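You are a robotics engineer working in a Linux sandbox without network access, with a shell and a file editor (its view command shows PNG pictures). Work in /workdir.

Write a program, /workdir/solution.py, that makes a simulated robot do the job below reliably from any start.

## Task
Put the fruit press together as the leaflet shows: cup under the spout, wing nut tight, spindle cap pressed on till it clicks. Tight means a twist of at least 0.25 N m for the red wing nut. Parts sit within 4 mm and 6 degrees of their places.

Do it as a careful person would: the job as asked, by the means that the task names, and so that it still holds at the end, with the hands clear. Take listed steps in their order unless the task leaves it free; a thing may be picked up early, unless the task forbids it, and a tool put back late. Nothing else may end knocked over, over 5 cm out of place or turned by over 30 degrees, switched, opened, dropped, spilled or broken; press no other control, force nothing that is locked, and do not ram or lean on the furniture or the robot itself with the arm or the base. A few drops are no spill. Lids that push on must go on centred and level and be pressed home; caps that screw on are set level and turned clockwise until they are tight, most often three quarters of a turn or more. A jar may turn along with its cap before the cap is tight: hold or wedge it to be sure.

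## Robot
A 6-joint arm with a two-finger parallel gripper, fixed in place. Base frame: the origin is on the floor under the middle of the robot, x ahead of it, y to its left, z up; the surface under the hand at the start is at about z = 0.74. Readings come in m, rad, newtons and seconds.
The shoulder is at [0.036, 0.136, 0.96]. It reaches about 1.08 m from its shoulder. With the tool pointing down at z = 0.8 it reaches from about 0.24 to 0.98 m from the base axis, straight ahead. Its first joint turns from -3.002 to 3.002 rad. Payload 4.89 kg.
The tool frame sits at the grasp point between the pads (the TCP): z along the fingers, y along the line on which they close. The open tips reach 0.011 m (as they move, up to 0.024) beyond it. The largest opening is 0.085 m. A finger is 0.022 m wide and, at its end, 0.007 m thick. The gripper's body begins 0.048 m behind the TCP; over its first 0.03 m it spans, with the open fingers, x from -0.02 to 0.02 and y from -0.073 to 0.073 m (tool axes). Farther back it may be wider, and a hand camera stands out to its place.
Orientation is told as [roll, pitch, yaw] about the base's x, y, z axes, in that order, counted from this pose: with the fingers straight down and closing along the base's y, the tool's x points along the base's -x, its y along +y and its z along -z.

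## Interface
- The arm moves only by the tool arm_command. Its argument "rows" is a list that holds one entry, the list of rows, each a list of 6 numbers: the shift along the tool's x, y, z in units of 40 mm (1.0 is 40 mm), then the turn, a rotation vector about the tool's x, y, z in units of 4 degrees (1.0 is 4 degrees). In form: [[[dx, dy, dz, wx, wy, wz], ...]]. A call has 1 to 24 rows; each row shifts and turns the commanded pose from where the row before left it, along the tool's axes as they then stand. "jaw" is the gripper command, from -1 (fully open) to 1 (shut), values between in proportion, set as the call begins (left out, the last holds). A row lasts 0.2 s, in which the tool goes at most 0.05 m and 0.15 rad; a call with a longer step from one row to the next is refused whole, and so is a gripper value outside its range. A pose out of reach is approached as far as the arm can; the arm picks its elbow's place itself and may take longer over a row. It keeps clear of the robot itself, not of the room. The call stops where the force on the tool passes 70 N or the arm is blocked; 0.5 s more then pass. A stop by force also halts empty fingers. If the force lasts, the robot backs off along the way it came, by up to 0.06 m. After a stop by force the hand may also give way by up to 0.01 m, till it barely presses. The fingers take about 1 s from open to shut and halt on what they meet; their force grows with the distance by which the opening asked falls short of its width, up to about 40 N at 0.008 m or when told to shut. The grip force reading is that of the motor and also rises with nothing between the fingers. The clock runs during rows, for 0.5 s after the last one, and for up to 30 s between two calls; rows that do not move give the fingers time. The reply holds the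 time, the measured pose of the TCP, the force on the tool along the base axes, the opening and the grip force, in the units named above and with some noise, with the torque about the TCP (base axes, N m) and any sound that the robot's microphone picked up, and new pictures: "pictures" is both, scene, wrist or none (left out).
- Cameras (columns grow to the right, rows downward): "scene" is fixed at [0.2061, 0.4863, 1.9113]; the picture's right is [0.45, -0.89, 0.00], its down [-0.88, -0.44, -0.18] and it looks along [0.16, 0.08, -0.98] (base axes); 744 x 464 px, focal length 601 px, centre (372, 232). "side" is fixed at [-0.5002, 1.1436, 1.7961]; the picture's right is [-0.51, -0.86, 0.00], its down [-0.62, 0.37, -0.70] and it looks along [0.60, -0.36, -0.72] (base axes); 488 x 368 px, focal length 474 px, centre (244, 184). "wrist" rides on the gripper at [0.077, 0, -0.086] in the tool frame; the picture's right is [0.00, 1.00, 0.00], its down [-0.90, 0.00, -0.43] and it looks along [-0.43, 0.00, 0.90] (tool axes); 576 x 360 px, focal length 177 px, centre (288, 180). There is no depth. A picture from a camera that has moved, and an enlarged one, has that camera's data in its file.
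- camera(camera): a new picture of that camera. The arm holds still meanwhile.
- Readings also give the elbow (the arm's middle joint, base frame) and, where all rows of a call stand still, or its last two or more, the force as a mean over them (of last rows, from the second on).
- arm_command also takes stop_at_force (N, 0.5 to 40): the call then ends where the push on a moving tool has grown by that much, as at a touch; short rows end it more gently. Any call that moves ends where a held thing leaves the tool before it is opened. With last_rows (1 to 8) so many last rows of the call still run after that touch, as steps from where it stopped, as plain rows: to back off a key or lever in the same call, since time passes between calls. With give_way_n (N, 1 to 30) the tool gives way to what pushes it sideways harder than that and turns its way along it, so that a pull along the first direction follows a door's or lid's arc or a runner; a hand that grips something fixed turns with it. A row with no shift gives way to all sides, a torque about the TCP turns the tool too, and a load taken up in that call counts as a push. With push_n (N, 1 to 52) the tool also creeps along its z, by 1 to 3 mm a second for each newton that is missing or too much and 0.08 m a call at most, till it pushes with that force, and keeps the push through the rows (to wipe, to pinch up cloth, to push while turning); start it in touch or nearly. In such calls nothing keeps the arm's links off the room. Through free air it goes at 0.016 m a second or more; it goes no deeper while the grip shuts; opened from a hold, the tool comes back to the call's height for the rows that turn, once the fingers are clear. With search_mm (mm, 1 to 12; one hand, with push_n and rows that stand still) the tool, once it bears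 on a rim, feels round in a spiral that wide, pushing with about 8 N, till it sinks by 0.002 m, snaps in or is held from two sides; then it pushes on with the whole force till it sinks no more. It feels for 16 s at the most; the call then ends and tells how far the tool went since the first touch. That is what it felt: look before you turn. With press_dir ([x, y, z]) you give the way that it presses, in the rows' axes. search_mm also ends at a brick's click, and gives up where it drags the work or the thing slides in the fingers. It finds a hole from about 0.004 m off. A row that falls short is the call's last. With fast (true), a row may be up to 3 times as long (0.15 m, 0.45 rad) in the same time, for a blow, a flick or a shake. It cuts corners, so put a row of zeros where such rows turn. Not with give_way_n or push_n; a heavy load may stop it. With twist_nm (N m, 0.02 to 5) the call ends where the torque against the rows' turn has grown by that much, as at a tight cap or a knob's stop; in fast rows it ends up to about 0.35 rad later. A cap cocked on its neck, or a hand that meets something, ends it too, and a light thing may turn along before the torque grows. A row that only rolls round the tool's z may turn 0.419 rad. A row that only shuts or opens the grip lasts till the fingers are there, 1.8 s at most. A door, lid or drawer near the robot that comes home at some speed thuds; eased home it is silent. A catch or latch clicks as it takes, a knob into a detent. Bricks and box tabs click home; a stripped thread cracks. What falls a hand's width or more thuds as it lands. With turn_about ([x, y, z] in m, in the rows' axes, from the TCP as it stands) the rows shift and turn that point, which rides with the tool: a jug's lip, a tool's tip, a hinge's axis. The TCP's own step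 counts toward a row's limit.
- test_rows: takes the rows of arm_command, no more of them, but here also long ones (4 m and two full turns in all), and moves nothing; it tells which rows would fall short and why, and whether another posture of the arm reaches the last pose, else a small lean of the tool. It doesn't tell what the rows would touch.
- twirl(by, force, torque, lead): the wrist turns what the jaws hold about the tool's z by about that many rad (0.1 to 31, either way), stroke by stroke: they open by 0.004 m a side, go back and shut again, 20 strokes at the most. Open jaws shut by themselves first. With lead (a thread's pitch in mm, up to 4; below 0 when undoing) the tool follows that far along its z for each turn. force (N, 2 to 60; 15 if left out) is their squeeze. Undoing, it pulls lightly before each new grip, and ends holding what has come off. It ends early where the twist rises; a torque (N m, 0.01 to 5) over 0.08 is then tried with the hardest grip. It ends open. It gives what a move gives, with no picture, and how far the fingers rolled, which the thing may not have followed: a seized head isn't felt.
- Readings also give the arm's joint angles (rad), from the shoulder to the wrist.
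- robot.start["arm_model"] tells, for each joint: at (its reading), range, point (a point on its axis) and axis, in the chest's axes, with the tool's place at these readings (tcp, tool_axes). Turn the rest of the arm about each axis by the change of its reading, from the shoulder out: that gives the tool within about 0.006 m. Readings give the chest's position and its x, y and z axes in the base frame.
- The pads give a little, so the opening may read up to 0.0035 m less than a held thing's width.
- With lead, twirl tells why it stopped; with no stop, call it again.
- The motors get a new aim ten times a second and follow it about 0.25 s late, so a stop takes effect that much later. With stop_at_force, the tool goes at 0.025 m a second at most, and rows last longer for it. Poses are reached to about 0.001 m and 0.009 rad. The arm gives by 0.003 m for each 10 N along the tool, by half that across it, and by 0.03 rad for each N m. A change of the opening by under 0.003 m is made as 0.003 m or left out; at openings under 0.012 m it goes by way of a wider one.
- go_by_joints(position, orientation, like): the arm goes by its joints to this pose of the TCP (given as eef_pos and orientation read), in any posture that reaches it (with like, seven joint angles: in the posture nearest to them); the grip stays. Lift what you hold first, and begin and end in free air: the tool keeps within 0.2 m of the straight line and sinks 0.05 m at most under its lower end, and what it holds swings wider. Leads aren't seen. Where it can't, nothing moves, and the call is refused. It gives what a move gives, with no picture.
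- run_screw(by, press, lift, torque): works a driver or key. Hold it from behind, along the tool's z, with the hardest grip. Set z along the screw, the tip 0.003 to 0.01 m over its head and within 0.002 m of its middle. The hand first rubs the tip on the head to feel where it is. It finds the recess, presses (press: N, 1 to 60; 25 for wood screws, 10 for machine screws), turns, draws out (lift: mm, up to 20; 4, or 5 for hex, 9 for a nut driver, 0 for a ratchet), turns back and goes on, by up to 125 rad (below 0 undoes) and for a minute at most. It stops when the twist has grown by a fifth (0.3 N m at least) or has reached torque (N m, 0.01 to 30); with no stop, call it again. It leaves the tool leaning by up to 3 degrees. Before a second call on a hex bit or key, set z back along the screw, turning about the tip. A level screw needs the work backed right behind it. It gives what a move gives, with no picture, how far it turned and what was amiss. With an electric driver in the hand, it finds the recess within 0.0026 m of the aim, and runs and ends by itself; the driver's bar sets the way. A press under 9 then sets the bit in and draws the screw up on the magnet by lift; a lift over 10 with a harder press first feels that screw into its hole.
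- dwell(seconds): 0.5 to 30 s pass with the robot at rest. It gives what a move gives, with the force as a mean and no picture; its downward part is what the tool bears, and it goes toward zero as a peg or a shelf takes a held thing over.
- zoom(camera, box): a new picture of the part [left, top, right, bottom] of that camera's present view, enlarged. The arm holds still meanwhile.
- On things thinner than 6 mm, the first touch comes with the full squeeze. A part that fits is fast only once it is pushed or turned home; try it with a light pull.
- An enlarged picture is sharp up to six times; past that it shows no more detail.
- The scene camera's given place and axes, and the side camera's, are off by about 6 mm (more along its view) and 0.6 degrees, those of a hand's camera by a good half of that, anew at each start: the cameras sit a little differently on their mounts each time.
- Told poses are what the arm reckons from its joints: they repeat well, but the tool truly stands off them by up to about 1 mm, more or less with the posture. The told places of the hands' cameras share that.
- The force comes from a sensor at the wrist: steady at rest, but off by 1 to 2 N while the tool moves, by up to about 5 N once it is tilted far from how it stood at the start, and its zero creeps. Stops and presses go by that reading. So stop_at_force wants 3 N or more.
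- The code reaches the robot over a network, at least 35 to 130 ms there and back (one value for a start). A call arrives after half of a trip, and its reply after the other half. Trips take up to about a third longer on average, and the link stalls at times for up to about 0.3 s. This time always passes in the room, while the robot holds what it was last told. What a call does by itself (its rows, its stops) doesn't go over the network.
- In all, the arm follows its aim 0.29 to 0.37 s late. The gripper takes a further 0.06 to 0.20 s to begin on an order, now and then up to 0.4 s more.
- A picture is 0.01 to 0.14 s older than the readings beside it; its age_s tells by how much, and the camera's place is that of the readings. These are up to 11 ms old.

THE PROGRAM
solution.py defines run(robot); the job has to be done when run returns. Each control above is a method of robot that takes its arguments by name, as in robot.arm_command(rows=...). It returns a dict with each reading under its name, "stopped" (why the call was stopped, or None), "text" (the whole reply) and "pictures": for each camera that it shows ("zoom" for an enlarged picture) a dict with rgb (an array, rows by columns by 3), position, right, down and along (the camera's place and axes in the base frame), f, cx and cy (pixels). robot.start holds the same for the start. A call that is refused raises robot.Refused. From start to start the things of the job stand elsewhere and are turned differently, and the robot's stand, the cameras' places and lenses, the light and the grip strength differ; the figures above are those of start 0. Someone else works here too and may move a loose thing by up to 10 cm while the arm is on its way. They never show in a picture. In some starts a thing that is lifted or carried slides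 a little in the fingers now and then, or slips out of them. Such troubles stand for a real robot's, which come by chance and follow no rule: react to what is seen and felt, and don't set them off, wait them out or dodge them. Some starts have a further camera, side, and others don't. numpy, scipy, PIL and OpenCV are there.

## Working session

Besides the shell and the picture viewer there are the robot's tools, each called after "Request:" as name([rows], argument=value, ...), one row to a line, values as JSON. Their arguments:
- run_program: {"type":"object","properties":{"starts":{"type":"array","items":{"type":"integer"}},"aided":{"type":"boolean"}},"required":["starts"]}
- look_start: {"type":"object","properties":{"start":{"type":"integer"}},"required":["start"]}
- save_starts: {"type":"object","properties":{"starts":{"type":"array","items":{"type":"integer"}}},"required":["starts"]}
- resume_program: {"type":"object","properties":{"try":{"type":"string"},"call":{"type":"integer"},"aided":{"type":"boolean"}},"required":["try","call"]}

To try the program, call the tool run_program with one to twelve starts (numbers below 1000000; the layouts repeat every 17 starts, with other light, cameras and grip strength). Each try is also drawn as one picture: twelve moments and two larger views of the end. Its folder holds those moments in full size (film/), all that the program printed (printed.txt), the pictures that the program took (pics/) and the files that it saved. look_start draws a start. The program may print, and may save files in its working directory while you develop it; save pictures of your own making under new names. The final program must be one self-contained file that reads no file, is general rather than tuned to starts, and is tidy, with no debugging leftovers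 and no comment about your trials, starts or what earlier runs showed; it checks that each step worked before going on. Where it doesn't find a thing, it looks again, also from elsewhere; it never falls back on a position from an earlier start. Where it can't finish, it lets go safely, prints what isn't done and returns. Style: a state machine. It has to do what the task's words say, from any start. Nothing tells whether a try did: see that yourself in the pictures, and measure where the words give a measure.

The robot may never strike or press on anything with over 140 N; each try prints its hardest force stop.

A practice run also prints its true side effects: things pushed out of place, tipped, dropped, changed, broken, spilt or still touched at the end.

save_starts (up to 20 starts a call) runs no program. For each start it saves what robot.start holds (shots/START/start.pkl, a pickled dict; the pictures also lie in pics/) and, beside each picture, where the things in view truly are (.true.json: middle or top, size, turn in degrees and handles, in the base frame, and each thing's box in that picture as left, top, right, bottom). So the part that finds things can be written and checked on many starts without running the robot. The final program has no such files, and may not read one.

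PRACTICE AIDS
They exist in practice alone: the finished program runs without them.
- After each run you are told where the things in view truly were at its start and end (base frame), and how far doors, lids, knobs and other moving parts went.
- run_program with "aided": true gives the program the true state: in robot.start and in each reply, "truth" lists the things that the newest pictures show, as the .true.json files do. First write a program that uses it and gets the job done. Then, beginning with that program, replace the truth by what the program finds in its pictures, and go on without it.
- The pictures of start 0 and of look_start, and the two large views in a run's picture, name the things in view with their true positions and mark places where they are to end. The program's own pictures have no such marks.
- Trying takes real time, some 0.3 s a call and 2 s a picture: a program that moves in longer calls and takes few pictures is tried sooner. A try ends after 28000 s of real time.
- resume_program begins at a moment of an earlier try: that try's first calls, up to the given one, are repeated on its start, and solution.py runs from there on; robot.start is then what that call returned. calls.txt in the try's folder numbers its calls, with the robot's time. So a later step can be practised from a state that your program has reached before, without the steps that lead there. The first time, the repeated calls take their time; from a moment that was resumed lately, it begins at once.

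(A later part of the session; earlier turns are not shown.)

```bash
cd /workdir && cat src/70_job.py
```

```text
# ---------------------------------------------------------------- the job

# A step of the leaflet: the part, the part that it is set on, its place on that one, how high above that place it
# waits to be lined up, how far beside it it is aimed, how far short of it it may come to rest, and the force with
# which it is lowered. A step without a base sets a part down on the table.
Step = namedtuple('Step', 'name kind base place hover aim short force', defaults=(0 * X, 2.5, 3.5))

STEPS = [Step('cup', CUP, STAND, flat(124, 0, 16), 93, aim=1.2 * X),
         Step('pan', PAN, STAND, flat(0, 0, 80), 142),
         Step('cage', CAGE, PAN, flat(0, 0, 4), 34),
         *[Step(f'stave {i + 1}', STAVE, CAGE, flat(0, 0, 0, i * np.pi / 5) @ flat(STAVE_CIRCLE, 0, 0, np.pi / 2), 76)
           for i in range(10)],
         *[Step(f'board {i + 1}', BOARD, PAN, flat(0, 0, 4, i * np.pi), 136, aim=1.0 * X) for i in range(2)],
         *[Step(f'block {i + 1}', BLOCK, PAN, flat(0, y, 40), 100) for i, y in enumerate((20, -20))],
         Step('plate', PLATE, STAND, flat(0, 0, 158), 63),
         Step('wing nut', NUT, STAND, flat(0, 0, 180), 41, short=16),
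         Step('cap', CAP, NUT, flat(0, 0, 22), 19, short=4.5, force=8)]

INVENTORY = {STAND: 1, RACK: 1, LEAFLET: 1, PAN: 1, CAGE: 1, CUP: 1, PLATE: 1, NUT: 1, BOARD: 2, BLOCK: 2, CAP: 1}
OVER_ALL = TABLE + SPINDLE_TOP + 18
EASY_REACH = 815.0
STROKE_END = 2.7
TIGHT = 0.42
NUDGES = [0 * X] + [size * way for size in (0.9, 1.8) for way in (X, -X, Y, -Y)]


class GiveUp(Exception):
    """The job can't be finished."""


def reach_of(point):
    return np.linalg.norm((point - SHOULDER)[:2])


def threaded(part):
    """Whether the part is the nut, and on the spindle."""
    return part.kind is NUT and part.carrier is not None


def play_of(part):
    return THREADED if threaded(part) else SEATED if part.carrier else ON_TABLE


class Job:
    """A state machine: each state is a method that returns the next state, or None at the end."""

    def __init__(self, robot):
        self.robot, self.arm, self.world = robot, Arm(robot), World()
        self.cameras = Cameras(robot, self.arm)
        self.fitted, self.tries, self.calibrated = {}, Counter(), False
        self.step = self.part = self.hold = self.goal = self.load = None
        scene = camera_pose(robot.start['pictures']['scene'])
        aim = scene[:3, 3] + scene[:3, 2] * (TABLE - scene[2, 3]) / scene[2, 2]
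        self.bearing = np.arctan2(aim[1], aim[0])

    def run(self):
        state = self.survey
        while state:
            try:
                state = state()
            except (Interrupted, self.robot.Refused):
                state = self.recover
            except GiveUp as reason:
                print(f'Giving up: {reason}.')
                state = self.abandon

    def count(self, what, most):
        self.tries[what] += 1
        if self.tries[what] > most:
            raise GiveUp(f'{what} too often')

    def seat(self, step=None):
        step = step or self.step
        return self.world.first(step.base).place @ step.place if step.base else step.place

    def goals(self, step):
        """The places, all alike, that a step allows its part."""
        turns = step.kind.turns or 12
        return [self.seat(step) @ pose(step.aim, 2 * np.pi * i / turns * Z) for i in range(turns)]

    def target(self, above):
        """The tool pose that puts the held part so high above its goal."""
        return shifted(self.seat() @ self.goal @ inverse(self.load.place), above * Z)

    def height(self):
        """How high the held part is above its goal."""
        return self.arm.measured[2, 3] - self.target(0)[2, 3]

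    def clicked(self):
        return any(word in self.arm.sounds for word in ('snap', 'click'))

    def over(self, place, height=0.0):
        """The pose from which the hand looks at the part at that place: clear above it, and at least so high."""
        tool = place @ self.hold.tool
        lowest = hand_at(tool, self.hold.pinch.width).corners[:, 2].min()
        lift = max(self.part.at(place).corners[:, 2].max() + 25, height) - lowest
        return drawn_in(tool @ pose(lift / tool[2, 2] * Z))

    def look(self, things, margin, camera='wrist'):
        view = self.cameras.look(camera, about(things, margin))
        view.screens += [self.load.at(self.arm.tool @ self.load.place)] if self.load else []
        return view

    def let_go(self, place):
        """Opens the fingers as far as there is room, notes the part at that place and rises clear of it."""
        arm, world, part, pinch = self.arm, self.world, self.part, self.hold.pinch
        openings = np.linspace(pinch.opening, pinch.width + LET_GO, 4)
        arm.open_to(next((opening for opening in openings if room(arm.tool, opening, world.things) > 3), openings[-1]))
        part.place, part.carrier, self.load = place, self.step.base and world.first(self.step.base), None
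        world.things.append(part)
        arm.rise(max(self.over(place)[2, 3] - arm.tool[2, 3], 0), speed=50)

    def park(self, side):
        """Takes the arm out of the fixed cameras' way."""
        spot = SHOULDER + 500 * heading(self.bearing + 0.9 * side)
        self.arm.travel(vantage(spot, TABLE + 330, 0, self.world.things), self.world.things, self.load)

    def sights(self):
        """One set of views of the table after the other, each view with the area that it covers."""
        cameras, things = self.cameras, self.world.things
        centres = [760 * heading(self.bearing + side) + TABLE * Z for side in (-0.42, 0, 0.42)]
        for side, camera in itertools.product((-1, 1), ('scene', 'side')):
            if camera in cameras.whole:
                self.park(side)
                yield [(cameras.look(camera), (centres[1], 650))]
                yield [(cameras.look(camera, [centre + 370 * heading(a) for a in range(6)]), (centre, 340))
                       for centre in centres]
        for roll, centre in itertools.product((0, 2.5), centres):
            self.arm.travel(vantage(centre, TABLE + 400, roll, things), things)
            yield [(cameras.look('wrist'), (centre, 340))]

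    def seek(self, thing):
        """Looks from other places for a thing that wasn't where it was thought to be. Tells if it is found."""
        world = self.world
        for roll in -1.5, 1.5:
            self.arm.travel(vantage(thing.middle, TABLE + 400, roll, world.things), world.things, self.load)
            if world.locate(thing, self.look([thing], 200), 12, 1.5 * MOVED):
                return True
        self.park(-1)
        return world.locate(thing, self.look([thing], 200, 'scene'), 12, 1.5 * MOVED)

    def adopt(self, step, part):
        """Takes up a step with that part, if some hold suits both ends of the part's way."""
        others = self.world.without(part)
        if threaded(part):
            plan = best_hold(part, [self.seat(step) @ flat(0, 0, 0, yaw_of(inverse(self.seat(step)) @ part.place))], 25, others, [0])
        else:
            plan = best_hold(part, self.goals(step), step.hover, others)
        if plan:
            self.step, self.part, (self.hold, goal) = step, part, plan
            self.goal = inverse(self.seat()) @ goal
        return bool(plan)

    def adopt_detour(self, part, step=None, avoid=()):
        """Takes up setting a part down at the nearest clear place, one from which it can be fitted if a step is named."""
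        others = self.world.without(part)
        spots = [SHOULDER + r * heading(self.bearing + a) for r in range(520, 840, 40) for a in np.arange(-0.9, 0.9, 0.06)]
        spots.sort(key=lambda spot: np.linalg.norm((spot - part.middle)[:2]))
        yaws = yaw_of(part.place) + np.array([0, 1, -1, 2, -2, 3, -3, 4])[:8 if part.kind.turns else 1] * np.pi / 4
        for place in itertools.islice(self.world.clearings(part, spots, yaws, 35, avoid), 40):
            if ((not step or best_hold(part.at(place), self.goals(step), step.hover, others))
                    and self.adopt(Step('detour', part.kind, None, place, 20, short=15), part)):
                return True
        return False

    def adopt_nearer_stand(self):
        """Takes up drawing the stand within easy reach, or first setting aside what lies in its way."""
        world, stand = self.world, self.world.first(STAND)
        inward = np.arctan2(*(SHOULDER - stand.place[:3, 3])[1::-1])
        distance = max(44, reach_of(stand.place[:3, 3]) - EASY_REACH)
        moves = [distance * heading(inward + a) for a in (0, 0.3, -0.3, 0.6, -0.6)]
        for place in world.clearings(stand, [stand.middle + move for move in moves], [yaw_of(stand.place)], 10):
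            if self.adopt(Step('stand nearer', STAND, None, place, 25, short=15), stand):
                return True
        for there in (stand.at(shifted(stand.place, move)) for move in moves):
            blockers = [thing for thing in world.without(stand) if thing.apart(there, 11) <= 10]
            if all(t.kind.pinches for t in blockers) and any(self.adopt_detour(t, avoid=[there]) for t in blockers):
                return True
        return False

    # The states.

    def survey(self):
        """Finds the things that aren't known."""
        def missing():
            return [kind for kind, count in INVENTORY.items() if len(world.all_of(kind)) < count]

        world = self.world
        self.count('searched the table', 4)
        for sights in self.sights():
            for kind in missing():
                if (kind in (STAND, RACK, LEAFLET)) == (sights[0][1][1] > 500):
                    world.spot(kind, sights, INVENTORY[kind])
            if not missing():
                break
        if not world.all_of(STAND):
            raise GiveUp('the stand is nowhere to be seen')
        return self.choose if self.calibrated else self.calibrate

    def calibrate(self):
        """Looks at the stand from four sides to learn how the wrist camera truly sits on the hand."""
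        world, cameras, stand = self.world, self.cameras, self.world.first(STAND)
        surveyed, views = stand.place, []
        self.arm.open_to(FULL_OPENING)
        for roll, height in itertools.cycle(((-2.3, 360), (-0.8, 270), (0.8, 360), (2.3, 270))):
            self.count('looked at the stand', 14)
            self.arm.travel(vantage(stand.middle, TABLE + height, roll, world.things), world.things)
            before, view = stand.place, self.look([stand], 50)
            world.locate(stand, view, 15, MOVED)
            views = views + [view] if gap(before, stand.place)[0] < 20 else [view]
            if len(views) == 4:
                break
        fit([stand], views, world.things, ON_TABLE, (8, 6, 4))
        cameras.corrections['wrist'] = fit([stand], views, world.things, ON_TABLE, (6, 5, 4, 3, 2, 1.5, 1, 0.8), CAMERA_PLAY)
        if min(likeness(view, stand, world.things) for view in views) < LIKELY:
            cameras.corrections['wrist'] = np.eye(4)
            return self.calibrate
        offset = (stand.place - surveyed)[:3, 3]
        if np.linalg.norm(offset) < 25:
            cameras.corrections['scene'] = pose(offset @ camera_pose(cameras.whole['scene'])[:3, :3])
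            for thing in world.without(stand):
                thing.place = shifted(thing.place, offset)
        self.calibrated = True
        return self.choose

    def choose(self):
        """Takes up the leaflet's next step, or first what it takes to make that step possible."""
        world, stand = self.world, self.world.first(STAND)
        pending = [step for step in STEPS if step.name not in self.fitted]
        if not pending:
            return self.finish
        if not self.fitted and reach_of(stand.place[:3, 3]) > EASY_REACH and self.tries['went for the part'] < 5:
            if self.adopt_nearer_stand():
                return self.approach

        step = max((step for step in pending if step.kind is pending[0].kind), key=lambda s: reach_of(self.seat(s)[:3, 3]))
        free = [thing for thing in world.all_of(step.kind) if thing not in self.fitted.values()]
        free.sort(key=lambda thing: (thing is not self.part, reach_of(thing.middle)))
        if not free:
            return self.survey
        if any(self.adopt(step, part) for part in free) or any(self.adopt_detour(part, step) for part in free):
            return self.approach
        raise GiveUp(f'the {step.kind.name} lies where the hand can\'t take it')

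    def approach(self):
        """From above all things, makes sure of the part and of what stands round it."""
        world, part = self.world, self.part
        self.count('went for the part', 10)
        self.arm.open_to(self.hold.pinch.opening)
        self.arm.travel(self.over(part.place, OVER_ALL), world.things)
        expected, base = part.place, part.bottom
        view = self.look([base], 110)
        if not (part.carrier and world.locate(base, view, 8) or world.locate(base, view, 12, MOVED)):
            if not self.seek(base):
                world.refute(base)
            return self.choose if world.all_of(STAND) else self.survey
        world.watch(view, base)
        distance, angle = gap(expected, part.place)
        cramped = awkwardness(part.place @ self.hold.tool, self.hold.pinch.opening, 25, world.without(part)) == np.inf
        return self.choose if distance > 25 or angle > 0.15 or cramped else self.aim

    def aim(self):
        """From close by, measures the part's place."""
        part, expected = self.part, self.part.place
        self.arm.move(self.over(expected))
        if not self.world.locate(part, self.look([part], 25), 4, play=play_of(part)):
            return self.approach
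        return self.grasp if gap(expected, part.place)[1] < 0.15 else self.choose

    def grasp(self):
        arm, part, pinch = self.arm, self.part, self.hold.pinch
        tool, over = part.place @ self.hold.tool, self.over(part.place)
        way = [between(tool, over, left / gap(over, tool)[0]) for left in (22, 6, 4.5, 3, 1.5, 0)]
        arm.move(way[0], speed=80)
        arm.follow(way[1:], stop_at_force=4)
        if gap(arm.tool, tool)[0] > 3.5 or not arm.pinch(pinch.width, part.kind.squeeze):
            arm.open_to(pinch.opening)
            arm.move(over, speed=80)
            return self.approach
        self.world.take(part)
        self.load = part.at(inverse(arm.tool) @ part.place)
        if threaded(part):
            return self.screw
        arm.rise(25, speed=40)
        return self.align if part.kind is STAND else self.carry

    def carry(self):
        """Takes the part to above its goal, and makes sure of what stands there before it goes lower."""
        arm, world, step = self.arm, self.world, self.step
        self.count('carried the part', 8)
        arm.travel(self.target(max(step.hover, OVER_ALL - self.seat()[2, 3] - 10)), world.things, self.load)
        if not step.base:
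            clearing = self.part.at(self.seat())
            world.watch(self.look([clearing], 130), clearing)
        else:
            stand, expected = world.first(STAND), self.seat()
            view = self.look([stand], 110)
            if not (world.locate(stand, view, 4) or world.locate(stand, view, 4, MOVED) or self.seek(stand)):
                raise GiveUp('the stand is nowhere to be seen')
            if gap(expected, self.seat())[0] > 20:
                return self.carry
        if gap(arm.tool, self.target(step.hover))[0] > 4:
            arm.travel(self.target(step.hover), world.things, self.load)
        return self.align

    def align(self):
        """Sees the part in the hand and its seat in one picture, and lines the two up."""
        arm, world, step = self.arm, self.world, self.step
        self.count('lined the part up', 10)
        view = self.look([self.load.at(arm.tool @ self.load.place), self.part.at(self.seat())], 40)
        mark, held = in_hand(view, view.screens.pop(), arm.tool, arm.opening)
        if mark > LIKELY:
            self.load.place = inverse(arm.tool) @ held.place
        view.screens.append(held)
        if step.base:
            world.locate(world.first(step.base), view, 0, play=SEATED)
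        distance, angle = gap(arm.tool, self.target(step.hover))
        arm.move(self.target(step.hover), speed=50, spin=0.3)
        return self.align if step.base and (distance > 4 or angle > 0.05) else self.insert

    def insert(self):
        """Lowers the part till it bears on something; where that isn't its seat, tries a little to each side."""
        arm, step, heights = self.arm, self.step, []
        arm.sounds = ''
        for nudge in NUDGES:
            aside = shifted(self.target(0), carry(flat(0, 0, 0, yaw_of(self.seat() @ self.goal)), nudge))
            if heights:
                arm.follow([shifted(arm.tool, 2.5 * Z), shifted(aside, (heights[-1] + 2.5) * Z)], speed=15)
            arm.move(shifted(aside, -10 * Z), speed=9, stop_at_force=step.force)
            heights.append(self.height())
            print('   short %.1f' % heights[-1])
            if heights[-1] < step.short:
                break
        else:
            if np.ptp(heights) > 2 or heights[-1] > step.short + 10:
                arm.rise(step.hover - heights[-1], speed=40)
                return self.align
        return self.regrip if step.kind is NUT and step.base else self.release

    def screw(self):
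        """Turns the nut clockwise as far as the wrist goes, following it down. If it jams on its way, undoes it."""
        arm, roll = self.arm, posture(self.arm.tool).roll
        self.count('turned the nut', 30)
        free = arm.twist(STROKE_END - roll, 0.8, push_n=5, twist_nm=0.15)
        print('   short %.1f' % self.height(), posture(arm.tool).roll)
        if not free and self.height() > 3.5:
            arm.twist(max(-2, -STROKE_END - posture(arm.tool).roll), 0.8)
        elif not free and posture(arm.tool).roll < STROKE_END - 1:
            return self.tighten
        return self.regrip

    def regrip(self):
        """Lets go of the nut on the spindle and turns the wrist back above its wings."""
        self.let_go(self.arm.tool @ self.load.place)
        if not self.adopt(self.step, self.part):
            return self.choose
        self.arm.travel(self.over(self.part.place), self.world.things)
        return self.aim

    def tighten(self):
        """Turns on slowly till the twist is firm. The pads may slip round the hub till they bear on the wings."""
        for _ in range(2):
            if not self.arm.twist(0.58, 0.125, twist_nm=max(TIGHT - self.arm.torque[2], 0.05)):
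                self.let_go(self.arm.tool @ self.load.place)
                return self.check
        return self.regrip

    def press(self):
        """With the shut fingertips, presses on the cap harder and harder till it clicks."""
        arm, cap = self.arm, self.part
        self.count('pressed the cap', 3)
        top = frame(cap.place[:3, 3] + (np.ptp(cap.corners[:, 2]) + fingertip(0)) * Z, unit(arm.tool[:3, 1] * (1, 1, 0)), -Z)
        arm.move(shifted(top, 25 * Z), speed=80)
        if not self.world.locate(cap, self.look([cap], 25), 3, play=SEATED):
            return self.retrieve
        arm.open_to(0)
        arm.move(shifted(top, -5 * Z), speed=12, stop_at_force=3.5)
        for force in 15, 25, 35, 45, 52:
            if not self.clicked():
                arm.push(force)
        arm.rise(25, speed=40)
        arm.open_to(self.hold.pinch.opening)
        return self.check if self.clicked() else self.press

    def release(self):
        self.let_go(self.seat() @ self.goal)
        return self.press if self.step.kind is CAP and self.step.base else self.check

    def check(self):
        """Sees if the part sits at its place."""
        world, step, part = self.world, self.step, self.part
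        if not step.base:
            return self.choose if world.locate(part, self.look([part], 60), 8, 40) else self.retrieve
        seen = world.locate(part, self.look([part], 25), 3, play=play_of(part))
        offset = inverse(shifted(self.seat() @ self.goal, -self.seat()[:3, :3] @ step.aim)) @ part.place
        print('   check', fmt(offset))
        angle = tilt_of(offset) if threaded(part) else np.linalg.norm(turn_of(offset))
        if not seen or np.linalg.norm(offset[:3, 3]) > 3.5 or angle > 0.09:
            return self.retrieve
        self.fitted[step.name] = part
        self.tries.clear()
        return self.choose

    def retrieve(self):
        """Finds a part that isn't where it was let go: caught above that place, or else anywhere on the table."""
        world, part = self.world, self.part
        self.count('lost the part', 5)
        self.arm.move(self.over(part.place, OVER_ALL))
        view = self.look([part], 90)
        world.take(part)
        mark, seen = likeliest([refined(view, part.at(shifted(part.place, up * Z)), world.things, ANY_WAY, 6)
                                for up in np.arange(0, self.step.hover, 5)])
        if mark < 0.5:
            return self.survey
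        part.place = seen.place
        world.things.append(part)
        return self.choose

    def recover(self):
        """After a knock or the loss of a part, gets clear and takes stock."""
        arm = self.arm
        self.count('was interrupted', 8)
        if self.load and not arm.holding:
            if np.linalg.norm((arm.tool - self.target(0))[:2, 3]) < 8:
                return self.release
            self.cameras.look('wrist')
            self.load = None
        arm.rise(max(TABLE + 300 - arm.tool[2, 3], 0), speed=80)
        self.cameras.look('wrist')
        return self.carry if self.load else self.choose if self.calibrated else self.survey

    def abandon(self):
        return None

    def finish(self):
        self.park(-1)
        return None


def run(robot):
    Job(robot).run()
```

```bash
cd /workdir && cat src/30_robot_model.py src/50_planning.py src/60_arm.py src/65_world.py
```

```text
# ---------------------------------------------------------------- the robot's build

SHOULDER = np.array([60.0, 0.0, 960.0])
UPPER_ARM, FOREARM, SIDE_OFFSET, WRIST_LINK, TOOL_LENGTH = 425.0, 392.0, 134.0, 100.0, 242.0
REACH = 811.0
ROLL_RANGE = 2.95
FULL_OPENING = 85.3
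CAMERA_MOUNT = pose((76.7, 0, -86.0), (0, -np.arcsin(0.4303), 0)) @ flat(0, 0, 0, np.pi / 2)

Posture = namedtuple('Posture', 'swing stretch roll joints')


def posture(tool):
    """The arm for a tool pose: first joint, distance from shoulder to wrist, last joint, and where the joints lie."""
    wrist = tool[:3, 3] - TOOL_LENGTH * tool[:3, 2] - SHOULDER
    swing = np.arctan2(wrist[1], wrist[0]) - np.arcsin(SIDE_OFFSET / max(np.hypot(*wrist[:2]), SIDE_OFFSET))
    side = heading(swing + np.pi / 2)
    back = unit(np.cross(side, tool[:3, 2]))
    knuckle = wrist + WRIST_LINK * back
    end = knuckle - SIDE_OFFSET * side
    stretch = np.linalg.norm(end)
    along = min((UPPER_ARM ** 2 - FOREARM ** 2 + stretch ** 2) / (2 * stretch), UPPER_ARM)
    elbow = (along * end + np.sqrt(UPPER_ARM ** 2 - along ** 2) * np.cross(end, side)) / stretch
    roll = -np.arctan2(np.cross(tool[:3, 0], back) @ tool[:3, 2], tool[:3, 0] @ back)
    return Posture(swing, stretch, roll, SHOULDER + np.array([wrist + 90 * tool[:3, 2], wrist, knuckle, end, elbow]))


def reachable(tool):
    arm = posture(tool)
    return 300 < arm.stretch < REACH and abs(arm.roll) < ROLL_RANGE and tool[2, 2] < -0.4


def drawn_in(tool):
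    """The pose, moved toward the robot as far as it takes to reach it."""
    for _ in range(100):
        arm = posture(tool)
        if arm.stretch < REACH:
            break
        tool = shifted(tool, -4 * heading(arm.swing))
    return tool


def fingertip(opening):
    """How far the fingers' ends lie beyond the TCP."""
    return np.sqrt(57.5 ** 2 - (37 - (FULL_OPENING - opening) / 2) ** 2) - 33


@functools.lru_cache(maxsize=None)
def hand_shape(opening):
    half, tip = opening / 2, fingertip(opening)

    def link(first, last, radius, depths):
        return [(side * depth, y + radius * np.cos(a), z + radius * np.sin(a)) for side in (-1, 1)
                for (y, z), depth in zip((first, last), depths) for a in (np.arange(8) + 0.5) * np.pi / 4]

    pad = [(side * x, y, z) for side in (-1, 1) for y in (half, half + 6.6)
           for x, z in ((11, tip - 37.5), (11, tip - 2.5), (8.5, tip))]
    joint, pin = (half + 8.3, tip - 44.5), (half + 26, tip - 50.5)
    finger = [pad, box((-7.3, 7.3), (half + 6.6, half + 13.8), (tip - 38, tip - 6)), link(joint, pin, 6, (7.5, 7.5)),
              link(joint, (13.2, -77.5), 6, (13.5, 20)), link(pin, (61, tip - 94 - opening / 15), 6, (13, 13))]
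    body = [np.vstack([box((-12, 12), (-22, 22), (-49,)), box((-24, 24), (-42, 42), (-83, -100))]),
            lathe([(38, -95), (38, -150)], 12), box((-54, -32), (-17, 17), (-121, -82))]
    stalk = [box((30, 95), (-13, 13), (-125, -88))]
    return Shape(black=around(finger, 2) + body, camera=stalk)
# ---------------------------------------------------------------- planning

# How the hand holds a part: the tool's pose in the part's frame, the pinch, and how far the tool leans.
Hold = namedtuple('Hold', 'tool pinch pitch')
LET_GO = 3.5


def hand_at(tool, opening):
    return Thing(hand_shape(round(opening)), tool)


def room(tool, opening, things, load=None, within=25):
    """The least room that the hand, the arm and a held thing (placed in the tool's frame) have among the things."""
    joints = posture(tool).joints
    arm = np.vstack([np.linspace(a, b, 6) for a, b in zip(joints, joints[1:])])
    moving = [hand_at(tool, opening)] + ([load.at(tool @ load.place)] if load else [])
    least = min([arm[:, 2].min() - 65 - TABLE] + [part.corners[:, 2].min() - TABLE for part in moving])
    for thing in things:
        least = min([least, thing.distance(arm, within + 65) - 65] + [part.apart(thing, within) for part in moving])
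    return least


def holds(kind, pitches):
    for pinch, pitch, flip in itertools.product(kind.pinches, pitches, (1, -1)):
        down = carry(pose(turn=pitch * pinch.across), pinch.down)
        corner = max(10 * np.cos(pitch) + 8.5 * abs(np.sin(pitch)), 7.5 * np.cos(pitch) + 11 * abs(np.sin(pitch)))
        pad_middle = pinch.tip - corner * pinch.down
        yield Hold(frame(pad_middle - (fingertip(pinch.width) - 10) * down, flip * pinch.across, down), pinch, pitch)


def awkwardness(tool, opening, lift, things):
    """What it costs to put the hand there and to lift it so high; infinite if it can't be done."""
    if not (reachable(tool) and reachable(shifted(tool, lift * Z))):
        return np.inf
    free, arm = np.inf, posture(tool)
    for up in np.arange(0, lift, 20):
        free = min(free, room(shifted(tool, up * Z), opening, things, within=15))
        if free < 0.3:
            return np.inf
    return 6 / (free + 1) + max(0, arm.stretch - 760) / 40 + 0.2 * abs(arm.roll)


def best_hold(thing, goals, hover, things, leans=(0, 15, 30, 45)):
    """The least awkward hold that serves both where the thing lies and at one of the goals, with that goal."""
    options = []
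    for lean in np.radians(leans):
        costs = {}
        for hold in holds(thing.kind, {-lean, lean}):
            cost = 6 * abs(hold.pitch) + awkwardness(thing.place @ hold.tool, hold.pinch.opening, 25, things)
            for goal in goals if cost < np.inf else ():
                key = tuple(np.round(goal @ hold.tool, 2).ravel())
                if key not in costs:
                    costs[key] = awkwardness(goal @ hold.tool, hold.pinch.width + LET_GO, hover, things)
                options.append((cost + costs[key], hold, goal))
        cost, hold, goal = min(options, key=lambda option: option[0], default=(np.inf, None, None))
        if cost < 6 * (lean + 0.5):
            break
    return (hold, goal) if cost < np.inf else None


def swing(start, end):
    """Poses along an arc round the shoulder that turn the wrist the way round in which its range allows."""
    first, last = posture(start), posture(end)
    sweep = wrap(last.swing - first.swing)
    twist = first.roll - last.roll
    unswung = turned(turned(end, -twist * Z, end[:3, 3]), -sweep * Z, SHOULDER)
    count = int(max(gap(start, end)[0] / 40, (abs(sweep + twist) + gap(start, unswung)[1]) / 0.14)) + 1
    way = [(between(start, unswung, i / count), i / count) for i in range(count + 1)]
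    return [drawn_in(turned(turned(T, share * twist * Z, T[:3, 3]), share * sweep * Z, SHOULDER)) for T, share in way]


def route(start, end, opening, things, load=None):
    """The lowest level way from above one pose to above another that passes clear of the things."""
    lowest = max(start[2, 3], end[2, 3])
    for height in np.arange(lowest, TABLE + 460, 25):
        way = swing(*(shifted(T, (height - T[2, 3]) * Z) for T in (start, end)))
        margins = np.minimum(18, 6 + np.array([min(gap(T, way[0])[0], gap(T, way[-1])[0]) for T in way]) / 4)
        if all(room(T, opening, things, load, 20) > margin for T, margin in zip(way, margins)):
            return way
    return swing(*(shifted(T, (max(lowest, TABLE + 460) - T[2, 3]) * Z) for T in (start, end)))


def vantage(point, height, roll, things, lean=0.0):
    """A clear tool pose over a point, at least so high, with the wrist at about that roll."""
    outward = heading(np.arctan2(point[1], point[0]))
    level = frame((*point[:2], height), np.cross(Z, outward), -Z)
    level = turned(level, (posture(level).roll - roll) * Z, level[:3, 3])
    tool = turned(level, lean * np.cross(outward, Z), level[:3, 3])
    while room(drawn_in(tool), FULL_OPENING, things) < 20 and tool[2, 3] < TABLE + 460:
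        tool = shifted(tool, 20 * Z)
    return drawn_in(tool)
# ---------------------------------------------------------------- the robot

STILL = [0.0] * 6
ROW_SECONDS = 0.2
GIVE_PER_NEWTON = 0.3


class Interrupted(Exception):
    """A move didn't get to its end, or a held part was lost."""


class Arm:
    """Moves the tool by poses. `tool` is where it was last sent, set right by each picture of the wrist camera."""

    def __init__(self, robot):
        self.robot, self.pinched_to, self.sounds = robot, None, ''
        self.note(robot.start)
        self.tool = self.measured

    def note(self, reply):
        self.reply = reply
        axes = Rotation.from_euler('xyz', reply['orientation']) * Rotation.from_rotvec(np.pi * Y)
        self.measured = pose(1000 * np.array(reply['eef_pos']), axes.as_rotvec())
        self.opening = 1000 * reply['grip_width']
        self.force, self.torque = np.array(reply['force']), np.array(reply['wrist_torque'])
        self.sounds += str(reply.get('heard', ''))

    @property
    def holding(self):
        return self.pinched_to is not None and self.opening > self.pinched_to + 1.8

    def send(self, rows, **options):
        held = self.holding
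        self.note(self.robot.arm_command(rows=[rows], **options))
        if held and not self.holding:
            self.tool = self.measured
            raise Interrupted('the part has left the fingers')

    def follow(self, way, speed=220, spin=1.6, **options):
        """Goes through the poses at a speed in mm/s and rad/s. A move that feels its way tells if it got there."""
        steps = [self.tool]
        for target in way:
            start = steps[-1]
            distance, angle = gap(start, target)
            rolls = distance < 0.1 and start[:3, 2] @ target[:3, 2] > 0.999999
            turn = ROW_SECONDS * min(spin, 2.0 if rolls or options.get('fast') else 0.72)
            count = int(np.ceil(max(distance / (speed * ROW_SECONDS), angle / turn) - 1e-4))
            steps += [between(start, target, (i + 1) / count) for i in range(count)]
        for first in range(0, len(steps) - 1, 23):
            part = steps[first:first + 24]
            moves = [inverse(a) @ b for a, b in zip(part, part[1:])]
            self.send([[*map(float, T[:3, 3] / 40), *map(float, turn_of(T) / np.radians(4))] for T in moves] + [STILL],
                      **options)
            distance, angle = gap(self.measured, part[-1])
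            if self.reply['stopped'] or distance > 8 or angle > 0.06:
                self.tool = self.measured
                if options.keys() & {'stop_at_force', 'twist_nm'}:
                    return False
                raise Interrupted(self.reply['stopped'] or 'the arm fell short')
            self.tool = part[-1]
        return True

    def move(self, target, **options):
        return self.follow([target], **options)

    def rise(self, height, **options):
        """Straight up, and in toward the robot where the arm is too short for that."""
        count = int(height / 40) + 1
        self.follow([drawn_in(shifted(self.tool, height * (i + 1) / count * Z)) for i in range(count)], **options)

    def travel(self, target, things, load=None):
        """Up, across and down to the target, or as near to it as the arm reaches."""
        way = route(self.tool, target, self.opening, things, load)
        ups = np.arange(0, way[0][2, 3] - self.tool[2, 3], 40)
        downs = np.arange(0, way[0][2, 3] - target[2, 3], 40)[::-1]
        self.follow([drawn_in(shifted(self.tool, up * Z)) for up in ups[1:]] + way
                    + [drawn_in(shifted(target, up * Z)) for up in downs])

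    def twist(self, angle, spin, **options):
        """Rolls the tool clockwise, and tells if it got that far."""
        count = min(int(abs(angle) / (spin * ROW_SECONDS)) + 1, 24)
        self.send([[0, 0, 0, 0, 0, float(angle / count / np.radians(4))]] * count, **options)
        self.tool = shifted(self.tool, (self.measured - self.tool)[2, 3] * Z)
        self.tool = self.tool @ flat(0, 0, 0, yaw_of(inverse(self.tool) @ self.measured))
        return not self.reply['stopped']

    def push(self, force):
        """Presses downward with so many newtons, and eases off again."""
        self.send([STILL] * 6, push_n=force)
        self.tool = shifted(self.measured, -GIVE_PER_NEWTON * self.force[2] * Z)
        self.move(self.measured, speed=40)

    def open_to(self, opening):
        self.pinched_to = None
        self.send([STILL], jaw=float(np.interp(opening, (0, 7.6, 20.8, 42.8, FULL_OPENING), (1, 0.8, 0.5, 0, -1))))

    def pinch(self, width, squeeze):
        """Shuts the fingers on a thing, and tells if it is as wide as it should be."""
        self.open_to(width - squeeze)
        self.pinched_to = max(width - squeeze, 0)
        return self.holding and abs(self.opening - width) < 4


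class Cameras:
    def __init__(self, robot, arm):
        self.robot, self.arm = robot, arm
        self.whole = robot.start['pictures']
        self.corrections = {name: np.eye(4) for name in self.whole}
        self.greys = {name: grey_of(picture) for name, picture in self.whole.items()}

    def look(self, name, points=None):
        """A new view from that camera, enlarged to frame the points if there are any."""
        if points is None:
            picture = self.robot.camera(camera=name)['pictures'][name]
        else:
            whole = View(self.whole[name], self.corrections[name], 0)
            if name == 'wrist':
                whole.place = self.arm.tool @ CAMERA_MOUNT @ self.corrections[name]
            pixels = whole.project(points).clip(0, whole.size)
            size = whole.size * np.clip((np.ptp(pixels, axis=0) / whole.size).max(), 0.3, 1)
            corner = np.clip((pixels.min(0) + pixels.max(0) - size) / 2, 0, whole.size - size)
            picture = self.robot.zoom(camera=name, box=[int(v) for v in (*corner, *(corner + size))])['pictures']['zoom']
        if name == 'wrist':
            self.arm.tool = camera_pose(picture) @ inverse(CAMERA_MOUNT)
        return View(picture, self.corrections[name], self.greys[name], [hand_at(self.arm.tool, self.arm.opening)])


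def about(things, margin):
    """Points that frame the things with a margin."""
    corners = np.vstack([thing.corners[::max(1, len(thing.corners) // 100)] for thing in things])
    return np.vstack([corners + margin * heading(a) for a in np.arange(4) * np.pi / 2])
# ---------------------------------------------------------------- what is known of the table

MOVED = 125.0


class World:
    """The things that have been found, with their places."""

    def __init__(self):
        self.things, self.footprints, self.mirages = [], [], []

    def all_of(self, kind):
        return [thing for thing in self.things if thing.kind is kind]

    def first(self, kind):
        return self.all_of(kind)[0]

    def without(self, *things):
        return [thing for thing in self.things if thing not in things]

    def riders(self, base):
        return [rider for thing in self.things if thing.carrier is base for rider in [thing] + self.riders(thing)]

    def put(self, base, place):
        """Notes a new place for a thing and for all that rides on it."""
        move = place @ inverse(base.place)
        for thing in [base] + self.riders(base):
            thing.place = move @ thing.place

    def take(self, thing):
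        self.things = self.without(thing, *self.riders(thing))

    def refute(self, thing):
        """Strikes out a thing that isn't where it was thought to be."""
        self.take(thing)
        self.mirages.append(thing)

    def spot(self, kind, sights, count):
        """Adds the likeliest things of a kind that the views, each with its area, show, till there are so many."""
        def coincide(a, b):
            return np.linalg.norm(a.middle - b.middle) < 15

        model = Thing(kind.shape, flat(0, 0, TABLE), kind)
        slots = RACK_SLOTS if kind is RACK else []
        model = joined(model, [Thing(STAVE.shape, model.place @ slot) for slot in slots])
        found = [sighting for view, area in sights for sighting in detect(view, model, self.things, area)]
        found.sort(key=lambda seen: sum(m.kind is kind and coincide(m, seen.thing) for m in self.mirages) - seen.mark)
        for mark, thing in found:
            free = all(thing.apart(other, 1) > -3 and not coincide(thing, other) for other in self.things)
            if free and mark > LIKELY and len(self.all_of(kind)) < count:
                thing = Thing(kind.shape, thing.place, kind)
                self.things += [thing] + [Thing(STAVE.shape, thing.place @ slot, STAVE, thing) for slot in slots]
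                self.footprints += list(thing.corners[:, :2])

    def locate(self, thing, view, span, radius=0, play=ON_TABLE):
        """Sets right the place of a thing and its riders, sought within a span and, with a radius, farther off.

        Tells whether the view shows it. Of its riders, only the staves in its own slots count as part of it."""
        riders = self.riders(thing)
        loose = [rider for rider in riders if rider.kind is not STAVE or rider.carrier is not thing]
        own, others = joined(thing, riders, loose), self.without(thing, *riders)
        found = [refined(view, own.at(own.place @ start), others, play, span) for start in play.starts]
        if radius:
            far = detect(view, joined(thing, riders), others, (own.middle, radius), 4)
            found += [refined(view, own.at(seen.place), others, play, 3) for _, seen in far] if loose else far
        mark, best = likeliest(found)
        if mark > LIKELY:
            self.put(thing, best.place)
        return mark > LIKELY

    def watch(self, view, centre):
        """Checks the things round another one that the view shows, and finds those again that have been moved."""
        for thing in self.without(centre):
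            near = thing.carrier is None and thing.kind is not LEAFLET and thing.apart(centre, 130) < 130
            if near and view.shows(view.project(thing.corners)).mean() > 0.7 and not self.locate(thing, view, 12):
                self.locate(thing, view, 12, MOVED)

    def clearings(self, thing, spots, yaws, margin, avoid=()):
        """Upright places for a thing, with its middle over one of the spots, on the table and clear of all else."""
        table = cv2.convexHull(np.float32(self.footprints))
        for spot, yaw in itertools.product(spots, yaws):
            there = thing.at(flat(*spot[:2], TABLE, yaw) @ pose(-thing.shape.middle * (1, 1, 0)))
            if (all(cv2.pointPolygonTest(table, corner[:2], True) > -5 for corner in there.corners[::5])
                    and all(there.apart(other, margin + 1) > margin for other in [*self.without(thing), *avoid])):
                yield there.place
```

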